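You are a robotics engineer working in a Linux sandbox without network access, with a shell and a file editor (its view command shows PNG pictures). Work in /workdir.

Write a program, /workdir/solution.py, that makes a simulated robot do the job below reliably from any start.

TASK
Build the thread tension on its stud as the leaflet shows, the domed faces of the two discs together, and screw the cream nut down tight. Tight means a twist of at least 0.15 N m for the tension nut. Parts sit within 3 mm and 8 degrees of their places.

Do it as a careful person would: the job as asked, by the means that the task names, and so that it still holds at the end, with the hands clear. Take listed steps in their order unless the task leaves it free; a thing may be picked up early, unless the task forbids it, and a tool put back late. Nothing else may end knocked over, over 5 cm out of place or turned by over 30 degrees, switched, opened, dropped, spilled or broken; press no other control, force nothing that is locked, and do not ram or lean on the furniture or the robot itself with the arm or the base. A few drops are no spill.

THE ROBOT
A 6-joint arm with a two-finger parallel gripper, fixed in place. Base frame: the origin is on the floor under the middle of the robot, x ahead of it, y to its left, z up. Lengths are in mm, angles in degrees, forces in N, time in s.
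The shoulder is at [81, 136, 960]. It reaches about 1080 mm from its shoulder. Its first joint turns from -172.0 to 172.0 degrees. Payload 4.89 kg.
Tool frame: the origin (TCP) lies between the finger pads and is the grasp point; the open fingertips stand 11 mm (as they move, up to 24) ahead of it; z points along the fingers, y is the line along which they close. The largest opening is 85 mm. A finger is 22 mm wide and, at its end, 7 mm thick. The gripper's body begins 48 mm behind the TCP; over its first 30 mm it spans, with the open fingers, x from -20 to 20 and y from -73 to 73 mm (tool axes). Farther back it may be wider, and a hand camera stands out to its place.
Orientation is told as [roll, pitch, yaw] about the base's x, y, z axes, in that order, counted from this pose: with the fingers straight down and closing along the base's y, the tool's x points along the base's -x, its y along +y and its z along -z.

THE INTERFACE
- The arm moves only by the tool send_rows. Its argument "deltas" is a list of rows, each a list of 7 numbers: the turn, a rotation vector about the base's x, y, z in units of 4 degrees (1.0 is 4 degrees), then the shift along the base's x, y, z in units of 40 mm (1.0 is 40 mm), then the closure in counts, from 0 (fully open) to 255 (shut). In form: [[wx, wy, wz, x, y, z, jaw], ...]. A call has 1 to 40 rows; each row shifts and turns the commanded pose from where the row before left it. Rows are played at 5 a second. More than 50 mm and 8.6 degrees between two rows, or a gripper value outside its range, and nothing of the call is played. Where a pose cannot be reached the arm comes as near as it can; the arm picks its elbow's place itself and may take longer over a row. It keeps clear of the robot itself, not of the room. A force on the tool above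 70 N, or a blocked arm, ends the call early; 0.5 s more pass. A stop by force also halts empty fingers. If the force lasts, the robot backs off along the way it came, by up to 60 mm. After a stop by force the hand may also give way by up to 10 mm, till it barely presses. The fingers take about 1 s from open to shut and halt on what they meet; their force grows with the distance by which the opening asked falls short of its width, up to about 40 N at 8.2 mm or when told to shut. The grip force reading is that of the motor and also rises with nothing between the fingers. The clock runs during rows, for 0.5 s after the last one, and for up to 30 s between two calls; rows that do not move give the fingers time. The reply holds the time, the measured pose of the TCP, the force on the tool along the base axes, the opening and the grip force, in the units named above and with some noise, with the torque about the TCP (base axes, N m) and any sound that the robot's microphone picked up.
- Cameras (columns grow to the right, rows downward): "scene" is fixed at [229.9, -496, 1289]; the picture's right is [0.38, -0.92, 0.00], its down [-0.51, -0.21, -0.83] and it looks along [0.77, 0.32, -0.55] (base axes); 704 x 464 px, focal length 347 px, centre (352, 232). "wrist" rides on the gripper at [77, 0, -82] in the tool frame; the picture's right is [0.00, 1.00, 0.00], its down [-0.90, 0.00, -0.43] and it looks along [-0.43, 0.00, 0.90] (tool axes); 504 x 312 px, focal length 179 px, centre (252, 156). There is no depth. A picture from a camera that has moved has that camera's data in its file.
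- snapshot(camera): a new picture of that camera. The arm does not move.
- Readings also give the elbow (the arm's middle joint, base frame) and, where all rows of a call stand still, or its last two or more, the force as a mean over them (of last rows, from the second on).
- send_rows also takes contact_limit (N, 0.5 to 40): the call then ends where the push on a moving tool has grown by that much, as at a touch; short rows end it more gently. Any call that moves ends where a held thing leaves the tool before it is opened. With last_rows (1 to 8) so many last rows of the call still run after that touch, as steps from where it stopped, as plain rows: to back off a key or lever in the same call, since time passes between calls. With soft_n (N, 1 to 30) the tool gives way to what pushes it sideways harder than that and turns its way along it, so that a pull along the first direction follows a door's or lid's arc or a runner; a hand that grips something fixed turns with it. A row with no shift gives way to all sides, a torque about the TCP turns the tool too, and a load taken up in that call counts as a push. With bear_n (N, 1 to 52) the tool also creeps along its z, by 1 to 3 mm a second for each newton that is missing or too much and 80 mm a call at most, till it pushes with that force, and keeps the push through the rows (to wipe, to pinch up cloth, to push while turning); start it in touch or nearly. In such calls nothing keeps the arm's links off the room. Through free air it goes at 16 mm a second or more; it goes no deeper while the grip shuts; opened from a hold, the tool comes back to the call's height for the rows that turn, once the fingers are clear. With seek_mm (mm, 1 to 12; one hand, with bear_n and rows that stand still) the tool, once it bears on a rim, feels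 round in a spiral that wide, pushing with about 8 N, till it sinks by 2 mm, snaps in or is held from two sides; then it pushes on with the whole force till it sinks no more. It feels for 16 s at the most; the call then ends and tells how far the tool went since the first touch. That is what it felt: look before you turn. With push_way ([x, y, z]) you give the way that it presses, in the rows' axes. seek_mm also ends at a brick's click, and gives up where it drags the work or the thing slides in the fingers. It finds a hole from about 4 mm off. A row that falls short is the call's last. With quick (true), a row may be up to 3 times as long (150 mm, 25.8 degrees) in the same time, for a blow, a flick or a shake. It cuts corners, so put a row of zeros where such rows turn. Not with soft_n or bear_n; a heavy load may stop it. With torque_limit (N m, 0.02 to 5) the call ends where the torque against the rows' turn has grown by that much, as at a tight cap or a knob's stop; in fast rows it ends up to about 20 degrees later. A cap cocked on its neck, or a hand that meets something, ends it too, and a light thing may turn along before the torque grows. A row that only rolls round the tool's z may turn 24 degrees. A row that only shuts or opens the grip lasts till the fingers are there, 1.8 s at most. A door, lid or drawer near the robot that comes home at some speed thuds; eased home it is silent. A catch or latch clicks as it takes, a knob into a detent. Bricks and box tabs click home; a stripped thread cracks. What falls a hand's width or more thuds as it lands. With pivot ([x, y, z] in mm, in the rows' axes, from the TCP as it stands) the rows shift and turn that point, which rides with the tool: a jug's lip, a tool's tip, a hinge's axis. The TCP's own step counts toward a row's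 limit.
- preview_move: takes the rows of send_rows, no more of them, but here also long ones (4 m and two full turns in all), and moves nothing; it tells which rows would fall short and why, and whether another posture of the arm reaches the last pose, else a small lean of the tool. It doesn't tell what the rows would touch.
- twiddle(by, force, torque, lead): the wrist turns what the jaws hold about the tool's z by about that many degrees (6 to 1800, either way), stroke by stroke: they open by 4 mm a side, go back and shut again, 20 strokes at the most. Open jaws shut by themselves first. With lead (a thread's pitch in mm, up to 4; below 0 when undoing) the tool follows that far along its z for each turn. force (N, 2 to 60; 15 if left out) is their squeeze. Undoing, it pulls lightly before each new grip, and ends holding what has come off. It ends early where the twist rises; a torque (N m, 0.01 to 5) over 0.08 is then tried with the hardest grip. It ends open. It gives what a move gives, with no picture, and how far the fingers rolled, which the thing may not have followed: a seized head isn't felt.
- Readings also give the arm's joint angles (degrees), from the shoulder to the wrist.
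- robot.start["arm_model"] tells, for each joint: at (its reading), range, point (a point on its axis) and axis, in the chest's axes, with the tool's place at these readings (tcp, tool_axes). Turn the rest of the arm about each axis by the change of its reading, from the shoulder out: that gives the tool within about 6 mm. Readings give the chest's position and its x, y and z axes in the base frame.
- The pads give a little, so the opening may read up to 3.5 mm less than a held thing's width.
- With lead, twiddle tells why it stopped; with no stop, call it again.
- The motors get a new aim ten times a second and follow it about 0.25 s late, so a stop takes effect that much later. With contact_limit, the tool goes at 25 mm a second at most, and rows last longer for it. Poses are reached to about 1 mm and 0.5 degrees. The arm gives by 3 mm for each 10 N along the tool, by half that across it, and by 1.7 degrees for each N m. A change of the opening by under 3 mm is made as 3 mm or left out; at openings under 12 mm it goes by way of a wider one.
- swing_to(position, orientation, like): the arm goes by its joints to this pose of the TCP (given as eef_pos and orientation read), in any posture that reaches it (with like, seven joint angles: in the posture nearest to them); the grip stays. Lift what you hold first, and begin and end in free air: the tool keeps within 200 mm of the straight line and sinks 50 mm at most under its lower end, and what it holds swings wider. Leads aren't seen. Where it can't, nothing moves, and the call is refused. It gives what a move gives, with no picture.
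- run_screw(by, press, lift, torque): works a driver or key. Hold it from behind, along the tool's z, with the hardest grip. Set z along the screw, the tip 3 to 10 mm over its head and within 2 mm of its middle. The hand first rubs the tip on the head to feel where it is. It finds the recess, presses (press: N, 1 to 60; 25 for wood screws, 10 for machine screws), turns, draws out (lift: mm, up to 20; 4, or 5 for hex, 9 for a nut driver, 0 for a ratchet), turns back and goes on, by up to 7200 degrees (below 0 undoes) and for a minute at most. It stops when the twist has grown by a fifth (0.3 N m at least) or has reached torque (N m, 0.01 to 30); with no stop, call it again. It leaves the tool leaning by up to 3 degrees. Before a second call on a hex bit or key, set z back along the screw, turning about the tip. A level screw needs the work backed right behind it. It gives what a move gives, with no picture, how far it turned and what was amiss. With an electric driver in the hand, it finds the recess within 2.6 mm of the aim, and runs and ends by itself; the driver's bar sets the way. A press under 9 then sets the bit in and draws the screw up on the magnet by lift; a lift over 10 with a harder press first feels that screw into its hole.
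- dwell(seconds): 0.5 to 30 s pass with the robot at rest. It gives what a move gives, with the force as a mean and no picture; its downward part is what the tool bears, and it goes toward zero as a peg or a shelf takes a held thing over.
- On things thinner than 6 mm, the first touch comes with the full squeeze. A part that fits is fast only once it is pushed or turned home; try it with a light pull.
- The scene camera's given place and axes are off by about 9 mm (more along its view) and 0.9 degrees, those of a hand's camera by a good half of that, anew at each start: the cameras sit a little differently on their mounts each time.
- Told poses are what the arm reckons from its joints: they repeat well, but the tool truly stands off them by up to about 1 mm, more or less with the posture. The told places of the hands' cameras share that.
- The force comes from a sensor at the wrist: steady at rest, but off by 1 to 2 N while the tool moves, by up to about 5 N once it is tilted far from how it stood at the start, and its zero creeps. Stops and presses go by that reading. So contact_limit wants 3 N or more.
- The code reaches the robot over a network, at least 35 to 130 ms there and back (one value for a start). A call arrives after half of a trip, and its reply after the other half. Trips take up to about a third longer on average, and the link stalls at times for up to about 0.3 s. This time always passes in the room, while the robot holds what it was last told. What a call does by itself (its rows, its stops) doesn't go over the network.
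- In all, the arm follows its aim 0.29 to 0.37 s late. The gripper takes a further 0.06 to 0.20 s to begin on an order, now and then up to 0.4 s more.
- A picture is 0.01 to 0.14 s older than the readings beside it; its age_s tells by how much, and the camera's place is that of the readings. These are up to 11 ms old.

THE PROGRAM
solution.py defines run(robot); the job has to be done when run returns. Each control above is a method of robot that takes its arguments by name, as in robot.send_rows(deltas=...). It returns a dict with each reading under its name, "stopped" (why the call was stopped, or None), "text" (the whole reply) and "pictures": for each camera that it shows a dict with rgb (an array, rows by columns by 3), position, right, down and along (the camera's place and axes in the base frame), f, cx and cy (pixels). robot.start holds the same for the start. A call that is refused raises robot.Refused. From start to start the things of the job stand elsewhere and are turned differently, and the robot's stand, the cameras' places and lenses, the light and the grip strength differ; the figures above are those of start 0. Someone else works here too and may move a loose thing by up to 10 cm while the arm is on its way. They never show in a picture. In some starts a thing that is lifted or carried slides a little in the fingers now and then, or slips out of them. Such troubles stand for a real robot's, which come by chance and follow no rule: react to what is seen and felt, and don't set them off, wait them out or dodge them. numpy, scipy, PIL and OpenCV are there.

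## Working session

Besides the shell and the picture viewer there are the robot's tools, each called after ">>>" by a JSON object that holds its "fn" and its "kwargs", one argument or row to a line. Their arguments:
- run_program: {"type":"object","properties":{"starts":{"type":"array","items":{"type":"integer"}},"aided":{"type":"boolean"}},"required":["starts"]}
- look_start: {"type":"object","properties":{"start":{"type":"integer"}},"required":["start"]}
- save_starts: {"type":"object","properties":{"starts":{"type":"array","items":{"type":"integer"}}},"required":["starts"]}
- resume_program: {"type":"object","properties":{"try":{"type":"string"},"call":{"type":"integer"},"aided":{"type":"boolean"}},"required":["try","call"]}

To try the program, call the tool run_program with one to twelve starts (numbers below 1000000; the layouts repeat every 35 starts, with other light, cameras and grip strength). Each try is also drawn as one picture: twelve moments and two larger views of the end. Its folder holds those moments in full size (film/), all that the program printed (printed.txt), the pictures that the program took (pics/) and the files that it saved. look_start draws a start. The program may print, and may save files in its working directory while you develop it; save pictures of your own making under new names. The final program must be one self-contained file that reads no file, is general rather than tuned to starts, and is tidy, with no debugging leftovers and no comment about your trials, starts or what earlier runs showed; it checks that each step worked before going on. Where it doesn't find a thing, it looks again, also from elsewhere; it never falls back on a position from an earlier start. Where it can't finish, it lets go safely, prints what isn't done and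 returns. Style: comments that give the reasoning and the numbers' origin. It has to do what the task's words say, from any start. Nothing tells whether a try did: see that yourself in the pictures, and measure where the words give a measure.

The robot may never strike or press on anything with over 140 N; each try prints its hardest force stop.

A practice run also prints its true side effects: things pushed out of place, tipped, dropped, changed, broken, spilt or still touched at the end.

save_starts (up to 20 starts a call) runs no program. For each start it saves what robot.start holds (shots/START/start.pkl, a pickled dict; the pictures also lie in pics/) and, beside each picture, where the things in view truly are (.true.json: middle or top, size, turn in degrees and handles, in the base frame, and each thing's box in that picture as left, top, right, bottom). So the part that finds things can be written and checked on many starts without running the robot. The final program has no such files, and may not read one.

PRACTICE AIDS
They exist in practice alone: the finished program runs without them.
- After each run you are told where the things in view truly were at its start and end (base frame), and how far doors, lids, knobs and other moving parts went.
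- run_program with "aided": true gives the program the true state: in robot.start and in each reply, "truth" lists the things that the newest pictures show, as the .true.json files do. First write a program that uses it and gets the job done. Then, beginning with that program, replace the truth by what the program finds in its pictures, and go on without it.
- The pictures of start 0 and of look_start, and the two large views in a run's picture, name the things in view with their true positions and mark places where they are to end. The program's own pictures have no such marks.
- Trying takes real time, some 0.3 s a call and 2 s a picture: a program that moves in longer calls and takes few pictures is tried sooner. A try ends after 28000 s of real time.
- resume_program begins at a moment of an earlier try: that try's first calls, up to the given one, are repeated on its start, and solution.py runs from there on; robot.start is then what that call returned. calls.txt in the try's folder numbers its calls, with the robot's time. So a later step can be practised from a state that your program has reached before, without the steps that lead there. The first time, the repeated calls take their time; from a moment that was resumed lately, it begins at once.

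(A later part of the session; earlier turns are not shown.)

>>> {"fn": "run_program", "kwargs": {
  "starts": [211,212,214,215,217,218,220,221,223,224,226,227]
}}

```text
start 211: the program ran to its end; ended at 624 s after 436 calls; force stops 0; side effects: none; picture: runs/044_start211/film.png
truly, at the start (base frame, mm): check spring barrel middle [555.0, -395.0, 770.0], turned 170.0 degrees; felt washer middle [890.0, -477.0, 766.0], turned 162.0 degrees; tension disc middle [545.0, -454.0, 766.0], turned 170.0 degrees; release washer middle [610.0, -405.0, 766.0], turned 170.0 degrees; tension nut middle [837.0, -460.0, 770.0], turned 162.0 degrees; yellow plug middle [285.0, -557.0, 748.0], turned -180.0 degrees; blue plug middle [235.0, -549.0, 747.0], turned 180.0 degrees; yellow plug middle [395.0, -557.0, 748.0], turned 180.0 degrees; yellow lead middle [340.0, -424.0, 743.0]; peg board middle [578.0, -430.0, 754.0], turned 170.0 degrees
truly, at the end (base frame, mm): tension disc middle [720.0, -488.0, 789.0], turned -171.0 degrees; tension disc middle [720.0, -488.0, 793.0], turned 150.0 degrees; cone spring middle [720.0, -488.0, 807.0], turned 149.0 degrees; tension nut middle [720.0, -488.0, 825.0], turned -60.0 degrees; leaflet middle [772.0, -665.0, 873.0], turned -178.0 degrees; peg board middle [578.0, -430.0, 754.0], turned 170.0 degrees; peg board middle [873.0, -440.0, 754.0], turned 162.0 degrees; ram middle [1077.0, -538.0, 794.0], turned -180.0 degrees; return spring middle [1107.0, -448.0, 789.0], turned 180.0 degrees; yellow lead middle [340.0, -424.0, 743.0]; edge fence middle [1100.0, -623.0, 753.0], turned 180.0 degrees
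All eight parts are on the stud and the nut is tight.

start 212: the program ran to its end; ended at 601 s after 450 calls; force stops 0; side effects: none; picture: runs/044_start212/film.png
truly, at the start (base frame, mm): check spring barrel middle [330.0, 565.0, 770.0], turned -88.0 degrees; felt washer middle [349.0, 854.0, 766.0], turned -123.0 degrees; tension disc middle [390.0, 567.0, 766.0], turned -88.0 degrees; tension disc middle [299.0, 886.0, 766.0], turned -123.0 degrees; release washer middle [328.0, 621.0, 766.0], turned -88.0 degrees; cone spring middle [269.0, 839.0, 772.0], turned -123.0 degrees; stop washer middle [388.0, 623.0, 766.0], turned -88.0 degrees; tension nut middle [319.0, 807.0, 770.0], turned -123.0 degrees; peg board middle [359.0, 594.0, 754.0], turned -88.0 degrees; yellow lead middle [324.0, 340.0, 743.0]; yellow plug middle [457.0, 395.0, 748.0], turned -90.0 degrees
truly, at the end (base frame, mm): tension disc middle [388.0, 720.0, 793.0], turned -145.0 degrees; release washer middle [388.0, 720.0, 797.0], turned -73.0 degrees; cone spring middle [388.0, 720.0, 807.0], turned -144.0 degrees; tension nut middle [388.0, 720.0, 825.0], turned 59.0 degrees; leaflet middle [587.0, 741.0, 873.0], turned -92.0 degrees; peg board middle [358.0, 595.0, 754.0], turned -87.0 degrees; peg board middle [309.0, 847.0, 754.0], turned -123.0 degrees; thumb nut middle [348.0, 1051.0, 770.0], turned -90.0 degrees; yellow plug middle [457.0, 395.0, 748.0], turned -90.0 degrees; return spring middle [348.0, 1107.0, 789.0], turned -90.0 degrees; yellow lead middle [324.0, 340.0, 743.0]
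All eight parts are on the stud and the nut is tight.

start 214: the program ran to its end; ended at 658 s after 456 calls; force stops 0; side effects: none; picture: runs/044_start214/film.png
truly, at the start (base frame, mm): felt washer middle [801.0, -489.0, 766.0], turned 168.0 degrees; tension disc middle [813.0, -430.0, 766.0], turned 168.0 degrees; cone spring middle [759.0, -418.0, 772.0], turned 168.0 degrees; tension nut middle [746.0, -477.0, 770.0], turned 168.0 degrees
truly, at the end (base frame, mm): tension disc middle [670.0, -538.0, 789.0], turned -144.0 degrees; tension disc middle [670.0, -538.0, 793.0], turned 144.0 degrees; release washer middle [670.0, -538.0, 797.0], turned -144.0 degrees; cone spring middle [670.0, -538.0, 807.0], turned -179.0 degrees; tension nut middle [670.0, -538.0, 825.0], turned -60.0 degrees; leaflet middle [629.0, -734.0, 873.0], turned -177.0 degrees; peg board middle [780.0, -454.0, 754.0], turned 168.0 degrees; peg board middle [515.0, -468.0, 754.0], turned -155.0 degrees; thumb nut middle [1001.0, -498.0, 770.0], turned 180.0 degrees; yellow plug middle [345.0, -607.0, 748.0], turned 180.0 degrees; ram middle [1027.0, -588.0, 794.0], turned -180.0 degrees; return spring middle [1057.0, -498.0, 789.0], turned 180.0 degrees; yellow lead middle [290.0, -474.0, 743.0]; edge fence middle [1050.0, -673.0, 753.0], turned 180.0 degrees; pivot pin middle [1085.0, -588.0, 769.0], turned 180.0 degrees
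All eight parts are on the stud and the nut is tight.

start 215: the program ran to its end; ended at 628 s after 446 calls; force stops 0; side effects: none; picture: runs/044_start215/film.png
truly, at the start (base frame, mm): check spring barrel middle [321.0, 528.0, 770.0], turned -116.0 degrees; felt washer middle [322.0, 818.0, 766.0], turned -71.0 degrees; tension disc middle [375.0, 502.0, 766.0], turned -116.0 degrees; tension disc middle [266.0, 799.0, 766.0], turned -71.0 degrees; release washer middle [345.0, 578.0, 766.0], turned -116.0 degrees; cone spring middle [283.0, 746.0, 772.0], turned -71.0 degrees; stop washer middle [399.0, 552.0, 766.0], turned -116.0 degrees; tension nut middle [340.0, 765.0, 770.0], turned -71.0 degrees; peg board middle [360.0, 540.0, 754.0], turned -116.0 degrees; leaflet middle [574.0, 660.0, 873.0], turned -93.0 degrees; yellow plug middle [457.0, 345.0, 748.0], turned -90.0 degrees; yellow lead middle [324.0, 290.0, 743.0]; peg board middle [303.0, 782.0, 754.0], turned -71.0 degrees; yellow plug middle [457.0, 235.0, 748.0], turned -90.0 degrees
truly, at the end (base frame, mm): tension disc middle [388.0, 670.0, 793.0], turned -36.0 degrees; release washer middle [388.0, 670.0, 797.0], turned -109.0 degrees; cone spring middle [388.0, 670.0, 807.0], turned -74.0 degrees; tension nut middle [388.0, 670.0, 825.0], turned 78.0 degrees; leaflet middle [574.0, 660.0, 873.0], turned -93.0 degrees; peg board middle [359.0, 541.0, 754.0], turned -116.0 degrees; peg board middle [303.0, 782.0, 754.0], turned -72.0 degrees; thumb nut middle [348.0, 1001.0, 770.0], turned -90.0 degrees; yellow plug middle [457.0, 345.0, 748.0], turned -90.0 degrees; ram middle [438.0, 1027.0, 794.0], turned -90.0 degrees; return spring middle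 [348.0, 1057.0, 789.0], turned -90.0 degrees; yellow lead middle [324.0, 290.0, 743.0]; edge fence middle [523.0, 1050.0, 753.0], turned -90.0 degrees
All eight parts are on the stud and the nut is tight.

start 217: the program ran to its end; ended at 598 s after 421 calls; force stops 0; side effects: none; picture: runs/044_start217/film.png
truly, at the start (base frame, mm): check spring barrel middle [557.0, -467.0, 770.0], turned -172.0 degrees; felt washer middle [881.0, -453.0, 766.0], turned -161.0 degrees; tension disc middle [565.0, -527.0, 766.0], turned -172.0 degrees; tension disc middle [862.0, -396.0, 766.0], turned -161.0 degrees; release washer middle [612.0, -460.0, 766.0], turned -172.0 degrees; cone spring middle [809.0, -414.0, 772.0], turned -161.0 degrees; stop washer middle [620.0, -519.0, 766.0], turned -172.0 degrees; tension nut middle [828.0, -471.0, 770.0], turned -161.0 degrees; blue plug middle [235.0, -549.0, 747.0], turned 180.0 degrees; yellow plug middle [285.0, -557.0, 748.0], turned -180.0 degrees; yellow lead middle [340.0, -424.0, 743.0]
truly, at the end (base frame, mm): tension disc middle [720.0, -488.0, 789.0], turned -139.0 degrees; tension disc middle [720.0, -488.0, 793.0], turned -143.0 degrees; release washer middle [720.0, -488.0, 797.0], turned -174.0 degrees; cone spring middle [720.0, -488.0, 807.0], turned -173.0 degrees; tension nut middle [720.0, -488.0, 825.0], turned -12.0 degrees; leaflet middle [785.0, -674.0, 873.0], turned -180.0 degrees; peg board middle [588.0, -493.0, 754.0], turned -172.0 degrees; peg board middle [845.0, -433.0, 754.0], turned -161.0 degrees; thumb nut middle [1051.0, -448.0, 770.0], turned 180.0 degrees; yellow plug middle [395.0, -557.0, 748.0], turned 180.0 degrees; ram middle [1077.0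, -538.0, 794.0], turned -180.0 degrees; return spring middle [1107.0, -448.0, 789.0], turned 180.0 degrees; yellow lead middle [340.0, -424.0, 743.0]; pivot pin middle [1135.0, -538.0, 769.0], turned 180.0 degrees
All eight parts are on the stud and the nut is tight.

start 218: the program ran to its end; ended at 633 s after 428 calls; force stops 0; side effects: none; picture: runs/044_start218/film.png
truly, at the start (base frame, mm): check spring barrel middle [247.0, 581.0, 770.0], turned -93.0 degrees; felt washer middle [366.0, 867.0, 766.0], turned -111.0 degrees; tension disc middle [307.0, 578.0, 766.0], turned -93.0 degrees; tension disc middle [310.0, 888.0, 766.0], turned -111.0 degrees; release washer middle [250.0, 637.0, 766.0], turned -93.0 degrees; cone spring middle [290.0, 836.0, 772.0], turned -111.0 degrees; stop washer middle [310.0, 634.0, 766.0], turned -93.0 degrees; tension nut middle [346.0, 815.0, 770.0], turned -111.0 degrees; yellow lead middle [324.0, 290.0, 743.0]; yellow plug middle [457.0, 345.0, 748.0], turned -90.0 degrees; peg board middle [279.0, 607.0, 754.0], turned -93.0 degrees; yellow plug middle [457.0, 235.0, 748.0], turned -90.0 degrees; leaflet middle [560.0, 678.0, 873.0], turned -92.0 degrees; blue plug middle [448.0, 185.0, 747.0], turned -90.0 degrees
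truly, at the end (base frame, mm): tension disc middle [388.0, 670.0, 793.0], turned -110.0 degrees; release washer middle [388.0, 670.0, 797.0], turned -110.0 degrees; cone spring middle [388.0, 670.0, 807.0], turned -110.0 degrees; tension nut middle [388.0, 670.0, 825.0], turned -2.0 degrees; leaflet middle [560.0, 678.0, 873.0], turned -92.0 degrees; peg board middle [279.0, 607.0, 754.0], turned -93.0 degrees; peg board middle [328.0, 852.0, 754.0], turned -111.0 degrees; thumb nut middle [348.0, 1001.0, 770.0], turned -90.0 degrees; yellow plug middle [457.0, 345.0, 748.0], turned -90.0 degrees; ram middle [438.0, 1027.0, 794.0], turned -90.0 degrees; return spring middle [348.0, 1057.0, 789.0], turned -90.0 degrees; yellow lead middle [324.0, 290.0, 743.0]; edge fence middle [523.0, 1050.0, 753.0], turned -90.0 degrees
All eight parts are on the stud and the nut is tight.

start 220: the program ran to its end; ended at 652 s after 437 calls; force stops 0; side effects: none; picture: runs/044_start220/film.png
truly, at the start (base frame, mm): check spring barrel middle [533.0, -389.0, 770.0], turned -160.0 degrees; felt washer middle [877.0, -457.0, 766.0], turned 175.0 degrees; tension disc middle [554.0, -445.0, 766.0], turned -160.0 degrees; tension disc middle [882.0, -398.0, 766.0], turned 175.0 degrees; release washer middle [586.0, -370.0, 766.0], turned -160.0 degrees; stop washer middle [606.0, -426.0, 766.0], turned -160.0 degrees; tension nut middle [822.0, -453.0, 770.0], turned 175.0 degrees; yellow lead middle [290.0, -424.0, 743.0]; yellow plug middle [235.0, -557.0, 748.0], turned -180.0 degrees; yellow plug middle [345.0, -557.0, 748.0], turned 180.0 degrees; blue plug middle [185.0, -549.0, 747.0], turned 180.0 degrees
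truly, at the end (base frame, mm): check spring barrel middle [670.0, -488.0, 777.0], turned -139.0 degrees; tension disc middle [670.0, -488.0, 793.0], turned -175.0 degrees; release washer middle [670.0, -488.0, 797.0], turned -139.0 degrees; cone spring middle [670.0, -488.0, 807.0], turned -176.0 degrees; tension nut middle [670.0, -488.0, 825.0], turned -28.0 degrees; leaflet middle [636.0, -652.0, 873.0], turned 179.0 degrees; peg board middle [570.0, -407.0, 754.0], turned -160.0 degrees; peg board middle [853.0, -425.0, 754.0], turned 175.0 degrees; yellow plug middle [345.0, -557.0, 748.0], turned 180.0 degrees; ram middle [1027.0, -538.0, 794.0], turned -180.0 degrees; return spring middle [1057.0, -448.0, 789.0], turned 180.0 degrees; yellow lead middle [290.0, -424.0, 743.0]; edge fence middle [1050.0, -623.0, 753.0], turned 180.0 degrees
All eight parts are on the stud and the nut is tight.

start 221: the program ran to its end; ended at 630 s after 419 calls; force stops 0; side effects: none; picture: runs/044_start221/film.png
truly, at the start (base frame, mm): check spring barrel middle [294.0, 549.0, 770.0], turned -122.0 degrees; tension disc middle [345.0, 518.0, 766.0], turned -122.0 degrees; release washer middle [323.0, 597.0, 766.0], turned -122.0 degrees; tension nut middle [405.0, 781.0, 770.0], turned -86.0 degrees; peg board middle [334.0, 557.0, 754.0], turned -122.0 degrees
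truly, at the end (base frame, mm): tension disc middle [388.0, 670.0, 793.0], turned -37.0 degrees; release washer middle [388.0, 670.0, 797.0], turned -110.0 degrees; cone spring middle [388.0, 670.0, 807.0], turned -74.0 degrees; tension nut middle [388.0, 670.0, 825.0], turned 106.0 degrees; leaflet middle [559.0, 585.0, 873.0], turned -87.0 degrees; peg board middle [334.0, 557.0, 754.0], turned -122.0 degrees; peg board middle [373.0, 807.0, 754.0], turned -86.0 degrees; thumb nut middle [348.0, 1001.0, 770.0], turned -90.0 degrees; yellow plug middle [457.0, 345.0, 748.0], turned -90.0 degrees; ram middle [438.0, 1027.0, 794.0], turned -90.0 degrees; return spring middle [348.0, 1057.0, 789.0], turned -90.0 degrees; yellow lead middle [324.0, 290.0, 743.0]
All eight parts are on the stud and the nut is tight.

start 223: the program ran to its end; ended at 600 s after 440 calls; force stops 0; side effects: none; picture: runs/044_start223/film.png
truly, at the start (base frame, mm): check spring barrel middle [479.0, -398.0, 770.0], turned 170.0 degrees; felt washer middle [773.0, -382.0, 766.0], turned 171.0 degrees; tension disc middle [469.0, -457.0, 766.0], turned 170.0 degrees; tension disc middle [782.0, -322.0, 766.0], turned 171.0 degrees; release washer middle [534.0, -408.0, 766.0], turned 170.0 degrees; cone spring middle [726.0, -314.0, 772.0], turned 171.0 degrees; stop washer middle [524.0, -467.0, 766.0], turned 170.0 degrees; tension nut middle [718.0, -373.0, 770.0], turned 171.0 degrees
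truly, at the end (base frame, mm): tension disc middle [670.0, -438.0, 793.0], turned 151.0 degrees; cone spring middle [670.0, -438.0, 807.0], turned 150.0 degrees; tension nut middle [670.0, -438.0, 825.0], turned -3.0 degrees; peg board middle [750.0, -348.0, 754.0], turned 171.0 degrees; leaflet middle [589.0, -642.0, 873.0], turned 178.0 degrees; peg board middle [501.0, -433.0, 754.0], turned 170.0 degrees; thumb nut middle [1001.0, -398.0, 770.0], turned 180.0 degrees; yellow plug middle [345.0, -507.0, 748.0], turned 180.0 degrees; ram middle [1027.0, -488.0, 794.0], turned -180.0 degrees; return spring middle [1057.0, -398.0, 789.0], turned 180.0 degrees; yellow lead middle [290.0, -374.0, 743.0]; edge fence middle [1050.0, -573.0, 753.0], turned 180.0 degrees; pivot pin middle [1085.0, -488.0, 769.0], turned 180.0 degrees
All eight parts are on the stud and the nut is tight.

start 224: the program ran to its end; ended at 633 s after 432 calls; force stops 0; side effects: none; picture: runs/044_start224/film.png
truly, at the start (base frame, mm): check spring barrel middle [605.0, -381.0, 770.0], turned 174.0 degrees; felt washer middle [873.0, -425.0, 766.0], turned 166.0 degrees; tension disc middle [599.0, -441.0, 766.0], turned 174.0 degrees; tension disc middle [887.0, -367.0, 766.0], turned 166.0 degrees; release washer middle [661.0, -387.0, 766.0], turned 174.0 degrees; cone spring middle [833.0, -353.0, 772.0], turned 166.0 degrees; stop washer middle [655.0, -446.0, 766.0], turned 174.0 degrees; tension nut middle [818.0, -411.0, 770.0], turned 166.0 degrees; blue plug middle [285.0, -549.0, 747.0], turned 180.0 degrees; yellow plug middle [335.0, -557.0, 748.0], turned -180.0 degrees; yellow lead middle [390.0, -424.0, 743.0]
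truly, at the end (base frame, mm): tension disc middle [770.0, -488.0, 789.0], turned -172.0 degrees; tension disc middle [770.0, -488.0, 793.0], turned 152.0 degrees; release washer middle [770.0, -488.0, 797.0], turned -175.0 degrees; cone spring middle [770.0, -488.0, 807.0], turned 152.0 degrees; tension nut middle [770.0, -488.0, 825.0], turned -53.0 degrees; peg board middle [853.0, -389.0, 754.0], turned 166.0 degrees; leaflet middle [867.0, -668.0, 873.0], turned -175.0 degrees; peg board middle [630.0, -414.0, 754.0], turned 174.0 degrees; thumb nut middle [1101.0, -448.0, 770.0], turned 180.0 degrees; yellow plug middle [445.0, -557.0, 748.0], turned 180.0 degrees; ram middle [1127.0, -538.0, 794.0], turned -180.0 degrees; yellow lead middle [390.0, -424.0, 743.0]
All eight parts are on the stud and the nut is tight.

start 226: the program ran to its end; ended at 637 s after 427 calls; force stops 0; side effects: none; picture: runs/044_start226/film.png
truly, at the start (base frame, mm): check spring barrel middle [463.0, -341.0, 770.0], turned -160.0 degrees; felt washer middle [863.0, -410.0, 766.0], turned -169.0 degrees; tension disc middle [484.0, -397.0, 766.0], turned -160.0 degrees; tension disc middle [851.0, -351.0, 766.0], turned -169.0 degrees; release washer middle [516.0, -322.0, 766.0], turned -160.0 degrees; cone spring middle [796.0, -362.0, 772.0], turned -169.0 degrees; stop washer middle [536.0, -378.0, 766.0], turned -160.0 degrees; tension nut middle [808.0, -421.0, 770.0], turned -169.0 degrees; peg board middle [500.0, -360.0, 754.0], turned -160.0 degrees; yellow lead middle [290.0, -374.0, 743.0]; leaflet middle [619.0, -611.0, 873.0], turned -179.0 degrees; yellow plug middle [345.0, -507.0, 748.0], turned 180.0 degrees
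truly, at the end (base frame, mm): tension disc middle [670.0, -438.0, 789.0], turned -148.0 degrees; tension disc middle [670.0, -438.0, 793.0], turned -137.0 degrees; release washer middle [670.0, -438.0, 797.0], turned -137.0 degrees; cone spring middle [670.0, -438.0, 807.0], turned -174.0 degrees; tension nut middle [670.0, -438.0, 825.0], turned -30.0 degrees; leaflet middle [619.0, -611.0, 873.0], turned -179.0 degrees; peg board middle [829.0, -386.0, 754.0], turned -169.0 degrees; peg board middle [500.0, -360.0, 754.0], turned -160.0 degrees; ram middle [1027.0, -488.0, 794.0], turned -180.0 degrees; edge fence middle [1050.0, -573.0, 753.0], turned 180.0 degrees
All eight parts are on the stud and the nut is tight.

start 227: the program ran to its end; ended at 644 s after 434 calls; force stops 0; side effects: none; picture: runs/044_start227/film.png
truly, at the start (base frame, mm): check spring barrel middle [406.0, -345.0, 770.0], turned -163.0 degrees; felt washer middle [765.0, -472.0, 766.0], turned 153.0 degrees; tension disc middle [424.0, -402.0, 766.0], turned -163.0 degrees; tension disc middle [792.0, -419.0, 766.0], turned 153.0 degrees; release washer middle [459.0, -328.0, 766.0], turned -163.0 degrees; cone spring middle [742.0, -394.0, 772.0], turned 153.0 degrees; stop washer middle [477.0, -385.0, 766.0], turned -163.0 degrees; tension nut middle [715.0, -447.0, 770.0], turned 153.0 degrees; peg board middle [441.0, -365.0, 754.0], turned -163.0 degrees; yellow lead middle [240.0, -374.0, 743.0]; yellow plug middle [295.0, -507.0, 748.0], turned 180.0 degrees; yellow plug middle [185.0, -507.0, 748.0], turned -180.0 degrees
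truly, at the end (base frame, mm): tension disc middle [620.0, -438.0, 793.0], turned 149.0 degrees; release washer middle [620.0, -438.0, 797.0], turned -139.0 degrees; cone spring middle [620.0, -438.0, 807.0], turned 147.0 degrees; tension nut middle [620.0, -438.0, 825.0], turned -60.0 degrees; peg board middle [754.0, -433.0, 754.0], turned 153.0 degrees; leaflet middle [658.0, -649.0, 873.0], turned 179.0 degrees; peg board middle [442.0, -365.0, 754.0], turned -162.0 degrees; yellow plug middle [295.0, -507.0, 748.0], turned 180.0 degrees; ram middle [977.0, -488.0, 794.0], turned -180.0 degrees; yellow lead middle [240.0, -374.0, 743.0]; edge fence middle [1000.0, -573.0, 753.0], turned 180.0 degrees
All eight parts are on the stud and the nut is tight.
```

```bash
cd /workdir && cmp solution.py dev/final_v3.py && echo same && wc solution.py && ls runs | tail -15 && cat dev/x5.py dev/x2.py && cat dev/build.py
```

```text
same
 1298  8803 66445 solution.py
043_start27
043_start31
043_start9
044_start211
044_start212
044_start214
044_start215
044_start217
044_start218
044_start220
044_start221
044_start223
044_start224
044_start226
044_start227
_thread, _tighten = Job.thread, Job.tighten
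DROPPED = set()
def thread(self, part):
    if part.name not in DROPPED:
        DROPPED.add(part.name)
        arm = self.arm
        rng = np.random.default_rng(int(abs(self.kit.housing[0] * 1000)) + len(DROPPED))
        tip = placed(self.kit.housing, [0, 0, TIP]); here = arm.place.copy()
        d = np.r_[(tip - here)[:2], 0]
        arm.move(here + rng.uniform(0.05, 0.75) * d, arm.yaw, rng.choice([30, 30, 55]))
        held, arm.held_width = arm.held_width, 0
        arm.jaw = closure(arm.width + 10)
        arm.move(arm.place + 20 * d / np.linalg.norm(d), step=10, rest=1)
        note('DROP', part, arm.place)
        arm.jaw, arm.held_width = SHUT, held
    _thread(self, part)
Job.thread = thread
Job.tighten=lambda self: None
import sys,pickle,ast,numpy as np
names=('head','vis','rim','arm','task')+(() if 'final' in sys.argv else ('debug',))
src=''.join(open(f'/workdir/dev/{n}.py').read() for n in names)
for a in sys.argv[1:]:
    if a=='final': continue
    if a.endswith('.pkl'):
        j=pickle.load(open(a,'rb'))['job']
        src+=f"""
def survey(self):
    self.mount=np.array({j['mount'].tolist()})
    self.kit=Kit([np.array({j['boards'][0].tolist()}),np.array({j['boards'][1].tolist()})],np.array({j['housing'].tolist()}))
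    self.fitted={j['done']}; self.kit.waiting=list(PARTS[self.fitted:])
    self.arm.jaw=SHUT if self.arm.reading['grip_force']>10 else closure(self.arm.width)
Job.survey=survey
def work(self):
    self.survey()
    for part in PARTS[self.fitted:]:
        self.fit(part); self.fitted+=1
Job.work=work
_ai=Arm.__init__
def ai(self,robot):
    if 'arm_model' not in robot.start: robot.start['arm_model']={pickle.load(open('/workdir/shots/0/start.pkl','rb'))['arm_model']}
    _ai(self,robot)
Arm.__init__=ai
"""
    else: src+='\n'+open(a).read()
ast.parse(src); open('/workdir/solution.py','w').write(src)
```

View /workdir/runs/044_start211/film.png

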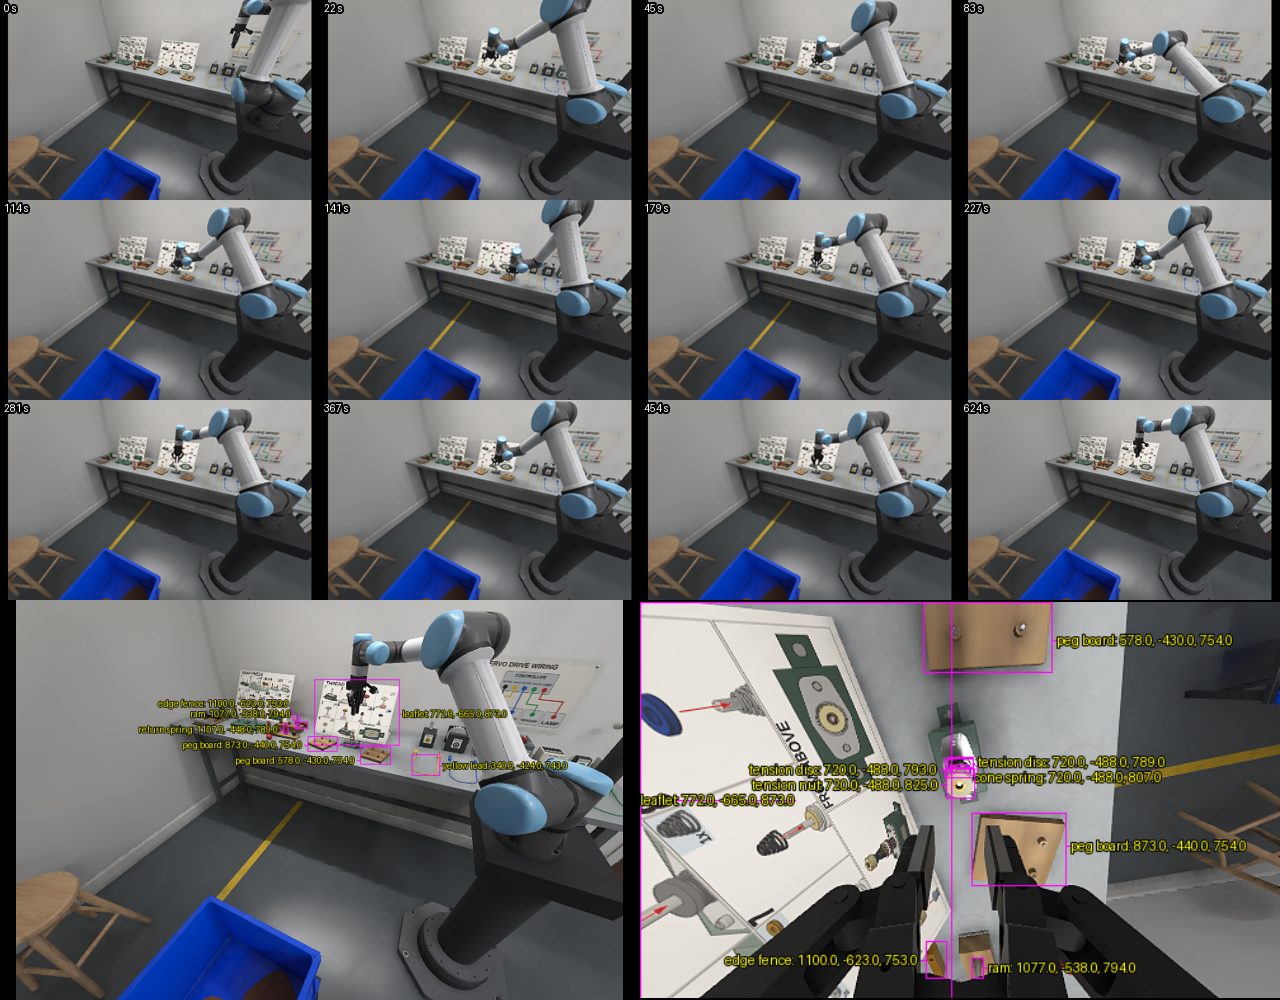

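```bash
cd /workdir && sed -n 1,420p solution.py
```

```text
"""Builds the thread tension: eight parts go from their pegs onto the stud, and the nut is screwed down.

The hand camera finds the two peg boards and the housing, and is calibrated on their outlines. Each part is then
taken from its peg and felt onto the stud. A part that falls is looked for, turned right way up and taken again.

Lengths are in mm and angles in degrees. A level is a height above the bench. A pose is (x, y, yaw) on the bench.
"""
from collections import namedtuple
from functools import cached_property
from itertools import product

import cv2
import numpy as np
from scipy import ndimage
from scipy.optimize import least_squares
from scipy.spatial.transform import Rotation

# ---------------------------------------------------------------- the kit, as measured

BENCH = 740.0    # Height of the bench top.
PEG = 24.0       # Level at which a part rests on its peg.
SHOULDER = 70.0  # Level where the stud's shank ends and its thinner thread begins; a part can catch there.
TIP = 86.0       # Level of the stud's tip.
PITCH = 1.0      # Of the thread.
LEAFLET = 80.0   # The leaflet's foot stands at least this far behind the stud.
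UP = np.array([0.0, 0, 1])

# board, peg: which board a part waits on, and where on it.
# profile:    its outline, as (height above its middle, radius), when it is right way up.
# width:      the opening that the jaws read when they hold it; the pads give by about a millimetre.
# seat:       the level of its underside on the stud: the plate at 31 plus the parts below it.
# tint:       log(green / red), log(green / blue) and log(brightness) of its face, the bench being about (0, 0, 0).
# gloss:      how far glare can wash that tint toward white.
Part = namedtuple('Part', 'name board peg diameter height profile width seat tint gloss')
PARTS = BARREL, FELT, LOWER_DISC, UPPER_DISC, RELEASE, SPRING, STOP, NUT = (  # In the leaflet's order.
    Part('check spring barrel', 0, (28, -30), 22, 12, ((-6, 11), (6, 11)), 20.8, 31, (0, 0, -1.2), 0.5),
    Part('felt washer', 1, (-28, 30), 28, 4, ((-2, 14), (2, 14)), 26.4, 43, (-0.8, 0.04, -0.35), 0.3),
    Part('disc with its dome up', 0, (28, 30), 28, 4, ((-2, 13.6), (0, 13.6)), 26.4, 47, (0, 0, -0.6), 1),
    Part('disc with its dome down', 1, (-28, -30), 28, 4, ((0, 14), (2, 14)), 26.4, 51, (0, 0, -0.6), 1),
    Part('release washer', 0, (-28, -30), 21, 4, ((-2, 10.5), (2, 10.5)), 20.0, 55, (-0.25, 0.95, -0.4), 1),
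    Part('cone spring', 1, (28, -30), 20, 16, ((-8, 9.7), (0, 8), (8, 4.6)), 18.4, 59, (-0.04, 0, -0.5), 1),
    Part('stop washer', 0, (-28, 30), 18, 4, ((-2, 9), (2, 9)), 17.3, 75, (0.2, -0.47, -0.6), 0.3),
    Part('tension nut', 1, (28, 30), 25, 12, ((-6, 12.3), (6, 12.3)), 24.3, 79, (-0.05, 0.25, -0.1), 0.8),
)
DISCS = LOWER_DISC, UPPER_DISC
ONE_WAY_UP = LOWER_DISC, UPPER_DISC, SPRING  # The other parts are alike on both faces.


class Mishap(Exception):
    """A step went wrong and can be tried again."""


class Trouble(Exception):
    """The job cannot be finished."""


# ---------------------------------------------------------------- geometry

def turn(degrees):
    """The rotation about the vertical."""
    c, s = np.cos(np.radians(degrees)), np.sin(np.radians(degrees))
    return np.array([[c, -s, 0], [s, c, 0], [0, 0, 1.0]])


def wrapped(degrees, period=360):
    return (degrees + period / 2) % period - period / 2


def heading(vector):
    return np.degrees(np.arctan2(vector[1], vector[0]))


def apart(a, b):
    """The distance between two points as seen from above."""
    return np.hypot(a[0] - b[0], a[1] - b[1])


def ramp(value, low, high):
    return np.clip((value - low) / (high - low), 0, 1)


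def placed(pose, points):
    """Points of a thing that stands on the bench, in the base frame."""
    return np.asarray(points, float) @ turn(pose[2]).T + [pose[0], pose[1], BENCH]


def grid(reach, cell, heights=(0,)):
    """Points in a square round the origin."""
    ticks = np.arange(-reach, reach + cell / 2, cell)
    return np.stack(np.meshgrid(ticks, ticks, heights), -1).reshape(-1, 3).astype(float)


def circle(axis, count):
    """Unit vectors evenly round an axis."""
    across = np.cross(axis, [0.6, 0.8, 0.01])
    across /= np.linalg.norm(across)
    angles = np.linspace(0, 2 * np.pi, count, endpoint=False)[:, None]
    return np.cos(angles) * across + np.sin(angles) * np.cross(axis, across)


def cone(axis, degrees, count):
    """Unit vectors evenly round an axis, at an angle from it."""
    return list(np.cos(np.radians(degrees)) * axis + np.sin(np.radians(degrees)) * circle(axis, count))


def rims(part, centre, axis=UP):
    """Points on the circles that bound a part; its axis points to the face that belongs on top."""
    return np.vstack([centre + up * axis + radius * circle(axis, 36) for up, radius in part.profile])


# ---------------------------------------------------------------- pictures

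class View:
    """A picture, evened out for the camera's colour cast and brightness, with the place it was taken from.

    mount is how the camera sits off its told place: a shift and a rotation vector in its own axes.
    """

    def __init__(self, picture, mount=(0,) * 6):
        self.place = np.array(picture['position'], float)
        self.axes = np.column_stack([picture['right'], picture['down'], picture['along']])
        self.focal = picture['f']
        self.centre = np.array([picture['cx'], picture['cy']]) - 0.5  # Counted from the first pixel's middle.
        self.mount = np.array(mount, float)
        rgb = np.asarray(picture['rgb'], np.float32)
        light = rgb.mean(2)
        # The brighter half of any picture here is mostly bench, wall and paper, which are grey.
        pale = (light > np.percentile(light, 45)) & (rgb.max(2) < 250)
        cast = np.median(rgb[pale] / light[pale, None], axis=0)
        self.rgb = rgb / cast.astype(np.float32) / float(np.median(light[pale]))
        self.light = self.rgb.mean(2)
        # Logarithms make contrast and colour independent of shade; the offsets keep the grain of black down.
        self.tone = np.log(self.rgb + 0.1)
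        r, g, b = np.moveaxis(np.log(cv2.GaussianBlur(self.rgb, (0, 0), 0.7) + 0.06), 2, 0)
        self.warm, self.green, self.yellow = r - b, g - r, g - b

    def camera(self, mount=None):
        mount = self.mount if mount is None else mount
        return (self.place + self.axes @ mount[:3],
                self.axes @ Rotation.from_rotvec(np.radians(mount[3:])).as_matrix())

    def project(self, points, mount=None):
        place, axes = self.camera(mount)
        local = (points - place) @ axes
        return local[..., :2] / np.maximum(local[..., 2:], 1.0) * self.focal + self.centre

    def shows(self, pixels):
        rows, cols = self.light.shape
        return ((pixels >= 1) & (pixels <= [cols - 2, rows - 2])).all(-1)

    @staticmethod
    def sample(image, pixels):
        table = np.clip(pixels, -9999, 9999).astype(np.float32).reshape(len(pixels), -1, 2)
        values = cv2.remap(image, table, None, cv2.INTER_LINEAR, borderMode=cv2.BORDER_REPLICATE)
        return values.reshape(pixels.shape[:-1] + image.shape[2:])

    @cached_property
    def wood(self):
        """1 on the boards' brown, whose hue lies between yellow (0) and red (1)."""
        hue = -self.green / np.maximum(self.warm, 0.05)
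        return ramp(self.warm, 0.15, 0.32) * ramp(hue, 0.15, 0.28) * ramp(hue, 0.8, 0.6)

    @cached_property
    def paint(self):
        """1 on the housing's dull green."""
        return ramp(np.minimum(self.green, 2 * self.yellow + 0.05), 0.02, 0.12)


# ---------------------------------------------------------------- finding the kit from afar

CELL = 5.0  # Of a plan view: about what two pixels cover from across the room.


def plan_view(view, image, level, centre, reach):
    """A picture redrawn as seen from above, true for what lies at the given level, with its cells' x and y."""
    ticks = np.arange(-reach, reach + 1, CELL)
    x, y = np.meshgrid(centre[0] + ticks, centre[1] + ticks)
    pixels = view.project(np.dstack([x, y, np.full_like(x, BENCH + level)]))
    return (view.sample(image, pixels) * view.shows(pixels)).astype(np.float32), x, y


def box_mean(plan, yaw, along, across):
    """For each cell, the mean of a plan view over a turned rectangle beside it."""
    ticks = np.arange(-100, 101, CELL)
    x, y = np.meshgrid(ticks, ticks)
    u, v, _ = np.moveaxis(np.dstack([x, y, 0 * x]) @ turn(yaw), 2, 0)
    inside = (u >= along[0]) & (u <= along[1]) & (abs(v) <= across)
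    return cv2.filter2D(plan, -1, (inside / inside.sum()).astype(np.float32))


def peaks(score, yaws, x, y, spacing):
    """The (score, pose) of each summit of a score over yaw, y and x, best first."""
    best = score.max(0)
    tops = (best == ndimage.maximum_filter(best, int(spacing / (x[0, 1] - x[0, 0])))) & (best > 0.1)
    found = [(best[r, c], np.array([x[r, c], y[r, c], yaws[score[:, r, c].argmax()]])) for r, c in np.argwhere(tops)]
    return sorted(found, key=lambda f: -f[0])


def spot_boards(view, centre, reach):
    """Squares of wood, 110 mm wide, that are filled out to each side and have no wood just beyond it."""
    wood, x, y = plan_view(view, view.wood, 9, centre, reach)
    yaws = np.arange(0, 90, 7.5)
    score = []
    for yaw in yaws:
        within = [box_mean(wood, yaw + side, (30, 55), 55) for side in (0, 90, 180, 270)]
        beyond = [box_mean(wood, yaw + side, (66, 80), 50) for side in (0, 90, 180, 270)]
        whole = box_mean(wood, yaw, (-55, 55), 55)
        score.append((whole + np.min(within, 0) - np.mean(beyond, 0) - np.max(beyond, 0)) / 2)
    return peaks(np.array(score), yaws, x, y, 120)


def spot_kit(view, pillar):
    """The likeliest pair of boards within the arm's reach, with green paint between them: (score, near, far).

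    A plain view of the kit scores about 1.4; other wooden things stay well under 1.
    """
    boards = [b for b in spot_boards(view, pillar, 1100)[:8] if 350 < apart(b[1], pillar) < 1150]
    best = (0, None, None)
    for i, (score_a, a) in enumerate(boards):
        for score_b, b in boards[:i]:
            if 140 < apart(a, b) < 520:
                paint = cv2.blur(plan_view(view, view.paint, 18, (a + b) / 2, 150)[0], (13, 13)).max()
                score = min(score_a, score_b) + (score_a + score_b) / 4 + min(paint, 0.3)
                if score > best[0]:
                    best = (score, *sorted([a, b], key=lambda pose: apart(pose, pillar)))
    return best


# ---------------------------------------------------------------- measuring the boards and the housing

def crosses(eye, points, box):
    """Whether the lines of sight through the points come within 2 mm of the box."""
    high = np.array(box) + 2.0
    low = high * [-1, -1, 0]
    way = points - eye + 1e-9
    near, far = (low - eye) / way, (high - eye) / way
    return np.minimum(near, far).max(1) < np.maximum(near, far).min(1)


class Shape(namedtuple('Shape', 'boxes top colour contrast channel halo')):
    """A thing made of boxes (half length, half width, height) round a common middle.

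    top is the level of what lies on it. colour names the map of a View in which it exceeds the bench by contrast,
    and channel the one of red, green and blue in which it is darkest. Its edge shows halo pixels too far out.
    """

    def outline(self, pose, eye):
        """Points, 5 mm apart, on the edges that are seen against the background, and a step along each edge."""
        eye = (eye - placed(pose, [0, 0, 0])) @ turn(pose[2])
        points, steps = [], []
        for box in self.boxes:
            high = np.array(box)
            low = high * [-1, -1, 0]
            faces = np.array([eye < low, eye > high])
            for axis, i, j in np.ndindex(3, 2, 2):
                a, b = (axis + 1) % 3, (axis + 2) % 3
                if faces[i, a] == faces[j, b]:  # An outline runs between a seen face and a hidden one.
                    continue
                along = np.arange(low[axis] + 2.5, high[axis] - 1.5, 5.0)
                edge = np.zeros((len(along), 3))
                edge[:, axis], edge[:, a], edge[:, b] = along, (low, high)[i][a], (low, high)[j][b]
                for other in self.boxes:
                    if other is not box:
                        edge = edge[~crosses(eye, edge, other)]
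                # Signed so that the step crossed with the line of sight points out of the box.
                step = np.eye(3)[axis] * (1 if (i == j) == faces[i, a] else -1)
                points.append(edge)
                steps.append(np.tile(step, (len(edge), 1)))
        return np.vstack(points), np.vstack(steps)

    def covers(self, pose, points):
        """Whether the main box stands under each point."""
        local = (points - placed(pose, [0, 0, 0])) @ turn(pose[2])
        return (abs(local[..., :2]) < self.boxes[0][:2]).all(-1)


PEG_BOARD = Shape([(56.0, 58.0, 12.0)], 14.0, 'warm', 0.12, 2, 0.25)
HOUSING = Shape([(40.0, 26.0, 27.0), (62.0, 12.0, 2.5)], 31.0, 'green', 0.035, 0, -0.1)  # Its body and its lugs.


def trace(view, shape, pose):
    """The outline's points, their pixels and their outward directions in the picture."""
    points, steps = shape.outline(pose, view.camera()[0])
    pixels = view.project(placed(pose, points))
    along = view.project(placed(pose, points + steps)) - pixels
    outward = np.column_stack([-along[:, 1], along[:, 0]])
    return points, pixels, outward / (np.linalg.norm(outward, axis=1, keepdims=True) + 1e-9)


def match(views, shape, guess, reach, yaws, cell):
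    """Poses near a guess, best first, by how much of the outline has the shape's colour on its inside only."""
    ticks = np.arange(-reach, reach + 1, cell)
    x, y = np.meshgrid(ticks, ticks)
    shifts = np.dstack([x, y, 0 * x]).reshape(-1, 1, 3)
    score = np.zeros((len(yaws), x.size))
    for view in views:
        colour = getattr(view, shape.colour)
        for k, yaw in enumerate(yaws):
            pose = [guess[0], guess[1], yaw]
            points, _, outward = trace(view, shape, pose)
            pixels = view.project(placed(pose, points) + shifts)
            gap = 4 * view.focal / np.linalg.norm(placed(pose, [0, 0, 0]) - view.place) * outward  # 4 mm.
            step = view.sample(colour, pixels - gap) - view.sample(colour, pixels + gap)
            score[k] += (np.clip(step / (2.5 * shape.contrast), -1, 1) * view.shows(pixels)).mean(1) / len(views)
    return [pose for _, pose in peaks(score.reshape(-1, *x.shape), yaws, x + guess[0], y + guess[1], 40)]


def find_edges(view, shape, pose, span):
    """Searches span pixels to either side of the outline for the real edge.

    Gives the points that have one, its pixels and outward directions, and the number of points tried.
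    """
    points, pixels, outward = trace(view, shape, pose)
    ticks = np.arange(-span, span + 0.01, 0.25)
    side = np.column_stack([-outward[:, 1], outward[:, 0]])
    lines = pixels[:, None] + ticks[:, None] * outward[:, None]

    def profile(image, offset):
        return np.mean([view.sample(image, lines + (offset * outward + k * side)[:, None]) for k in (-1, 0, 1)], 0)

    # Colour tells which edge is meant, brightness tells more sharply where it is. Black outside is a finger.
    channel, colour = view.rgb[..., shape.channel].copy(), getattr(view, shape.colour)
    rise = profile(channel, 0.75) - profile(channel, -0.75)
    fits = (profile(colour, -2.0) - profile(colour, 2.5) > shape.contrast) & (profile(view.light, 2.5) > 0.3)
    best = np.where(fits, rise, -1).argmax(1)
    rows, inner = np.arange(len(best)), np.clip(best, 2, len(ticks) - 3)
    before, peak, after = (rise[rows, inner + k] for k in (-2, 0, 2))
    bend = np.minimum(before - 2 * peak + after, -1e-6)
    at = ticks[inner] + np.clip(0.25 * (before - after) / bend, -0.5, 0.5)  # The top of a parabola.
    found = pixels + (at[:, None] - shape.halo) * outward
    good = fits[rows, best] & (best == inner) & (peak > 0.04) & (peak >= np.maximum(before, after))
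    good &= view.shows(found - 3 * outward) & view.shows(found + 3 * outward)
    return points[good], found[good], outward[good], len(points)


def adjust(views, shapes, poses, spans=(6, 4, 2.5, 2), calibrate=False):
    """Fits the shapes' poses to their edges in ever narrower searches; with calibrate, the views' mount too.

    Gives the poses and, for each shape, the share of its outline that lies within 0.8 pixels of an edge.
    """
    poses = np.array(poses, float)
    # Weak pulls keep the fit defined: the poses to where they were, the mount to within 10 mm and 1 degree.
    weight = np.r_[np.full(poses.size, 0.01), [0.1, 0.1, 0.1, 1, 1, 1] * calibrate]
    for span in spans:
        seen = [(view, k, *find_edges(view, shape, poses[k], span)) for view in views for k, shape in enumerate(shapes)]
        prior = np.r_[poses.ravel(), np.zeros(6 * calibrate)]

        def misses(x):
            mount = x[poses.size:] if calibrate else None
            return [((view.project(placed(x[3 * k:3 * k + 3], points), mount) - found) * outward).sum(1)
                    for view, k, points, found, outward, _ in seen]

        fit = least_squares(lambda x: np.concatenate(misses(x) + [(x - prior) * weight]),
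                            np.r_[poses.ravel(), views[0].mount if calibrate else []],
                            loss='cauchy', f_scale=span / 5, max_nfev=25).x
        poses = fit[:poses.size].reshape(-1, 3)
        if calibrate:
            for view in views:
                view.mount = fit[poses.size:]
    share = np.array([(abs(miss) < 0.8).sum() / entry[-1] for miss, entry in zip(misses(fit), seen)])
    return poses, share.reshape(len(views), len(shapes)).mean(0)


def spot_housing(views, middle):
    """The pose within 150 mm of a place at which the housing's outline fits best, if there is any."""
    fits = [adjust(views, [HOUSING], [guess], (6, 4, 2.5))
            for guess in match(views, HOUSING, middle, 150, np.arange(0, 180, 10.0), 5.0)[:4]]
    return max(fits, key=lambda fit: fit[1][0])[0][0] if fits else None


# ---------------------------------------------------------------- finding the round parts

Fit = namedtuple('Fit', 'score centre axis')


def silhouette(view, part, centre, axis):
    """Pixels evenly round a part's outline, with their outward directions."""
    hull = cv2.convexHull(view.project(rims(part, centre, axis)).astype(np.float32))[:, 0]
    hull = np.vstack([hull, hull[:1]])
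    run = np.r_[0, np.cumsum(np.linalg.norm(np.diff(hull, axis=0), axis=1))]
    marks = np.linspace(0, run[-1], 48, endpoint=False)
    pixels = np.column_stack([np.interp(marks, run, hull[:, k]) for k in (0, 1)])
    along = np.roll(pixels, -1, 0) - np.roll(pixels, 1, 0)
    outward = np.column_stack([along[:, 1], -along[:, 0]])
    return pixels, outward / (np.linalg.norm(outward, axis=1, keepdims=True) + 1e-9)


def rim_scores(view, part, centre, axis, shifts):
    """For each shift of the part, how much of its outline runs along an edge in the picture (0 to 1).

    Either side may be the brighter, as the metal parts mirror what is round them.
    """
    pixels, outward = silhouette(view, part, centre, axis)
    pixels = pixels + (view.project(centre + shifts) - view.project(centre))[:, None]

    def step(way):
        return np.linalg.norm(view.sample(view.tone, pixels + way) - view.sample(view.tone, pixels - way), axis=-1)

    return np.tanh(np.maximum(step(outward) - step(outward[:, ::-1] * [1, -1]), 0) / 0.3).mean(1)


def best_shift(views, part, centre, axis, shifts):
    score = np.mean([rim_scores(view, part, centre, axis, shifts) for view in views], 0)
    return Fit(score.max(), centre + shifts[score.argmax()], axis)


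def best_fit(fits):
    return max(fits, key=lambda fit: fit.score)


def fit_flat(views, part, guess, reach, axis=UP):
    """Fits a part that lies flat at the guess's height."""
    rough = best_shift(views, part, guess, axis, grid(reach, 0.75))
    return best_shift(views, part, rough.centre, axis, grid(0.75, 0.25))


def fit_tilted(views, part, guess, reach):
    """Fits a part that may lie any way up, on its side or propped against something."""
    axes = [UP, -UP] + [axis for tilt in range(22, 160, 22) for axis in cone(UP, tilt, 12)]
    shifts = grid(reach, 1.5, np.arange(-5, 11, 2.5))
```

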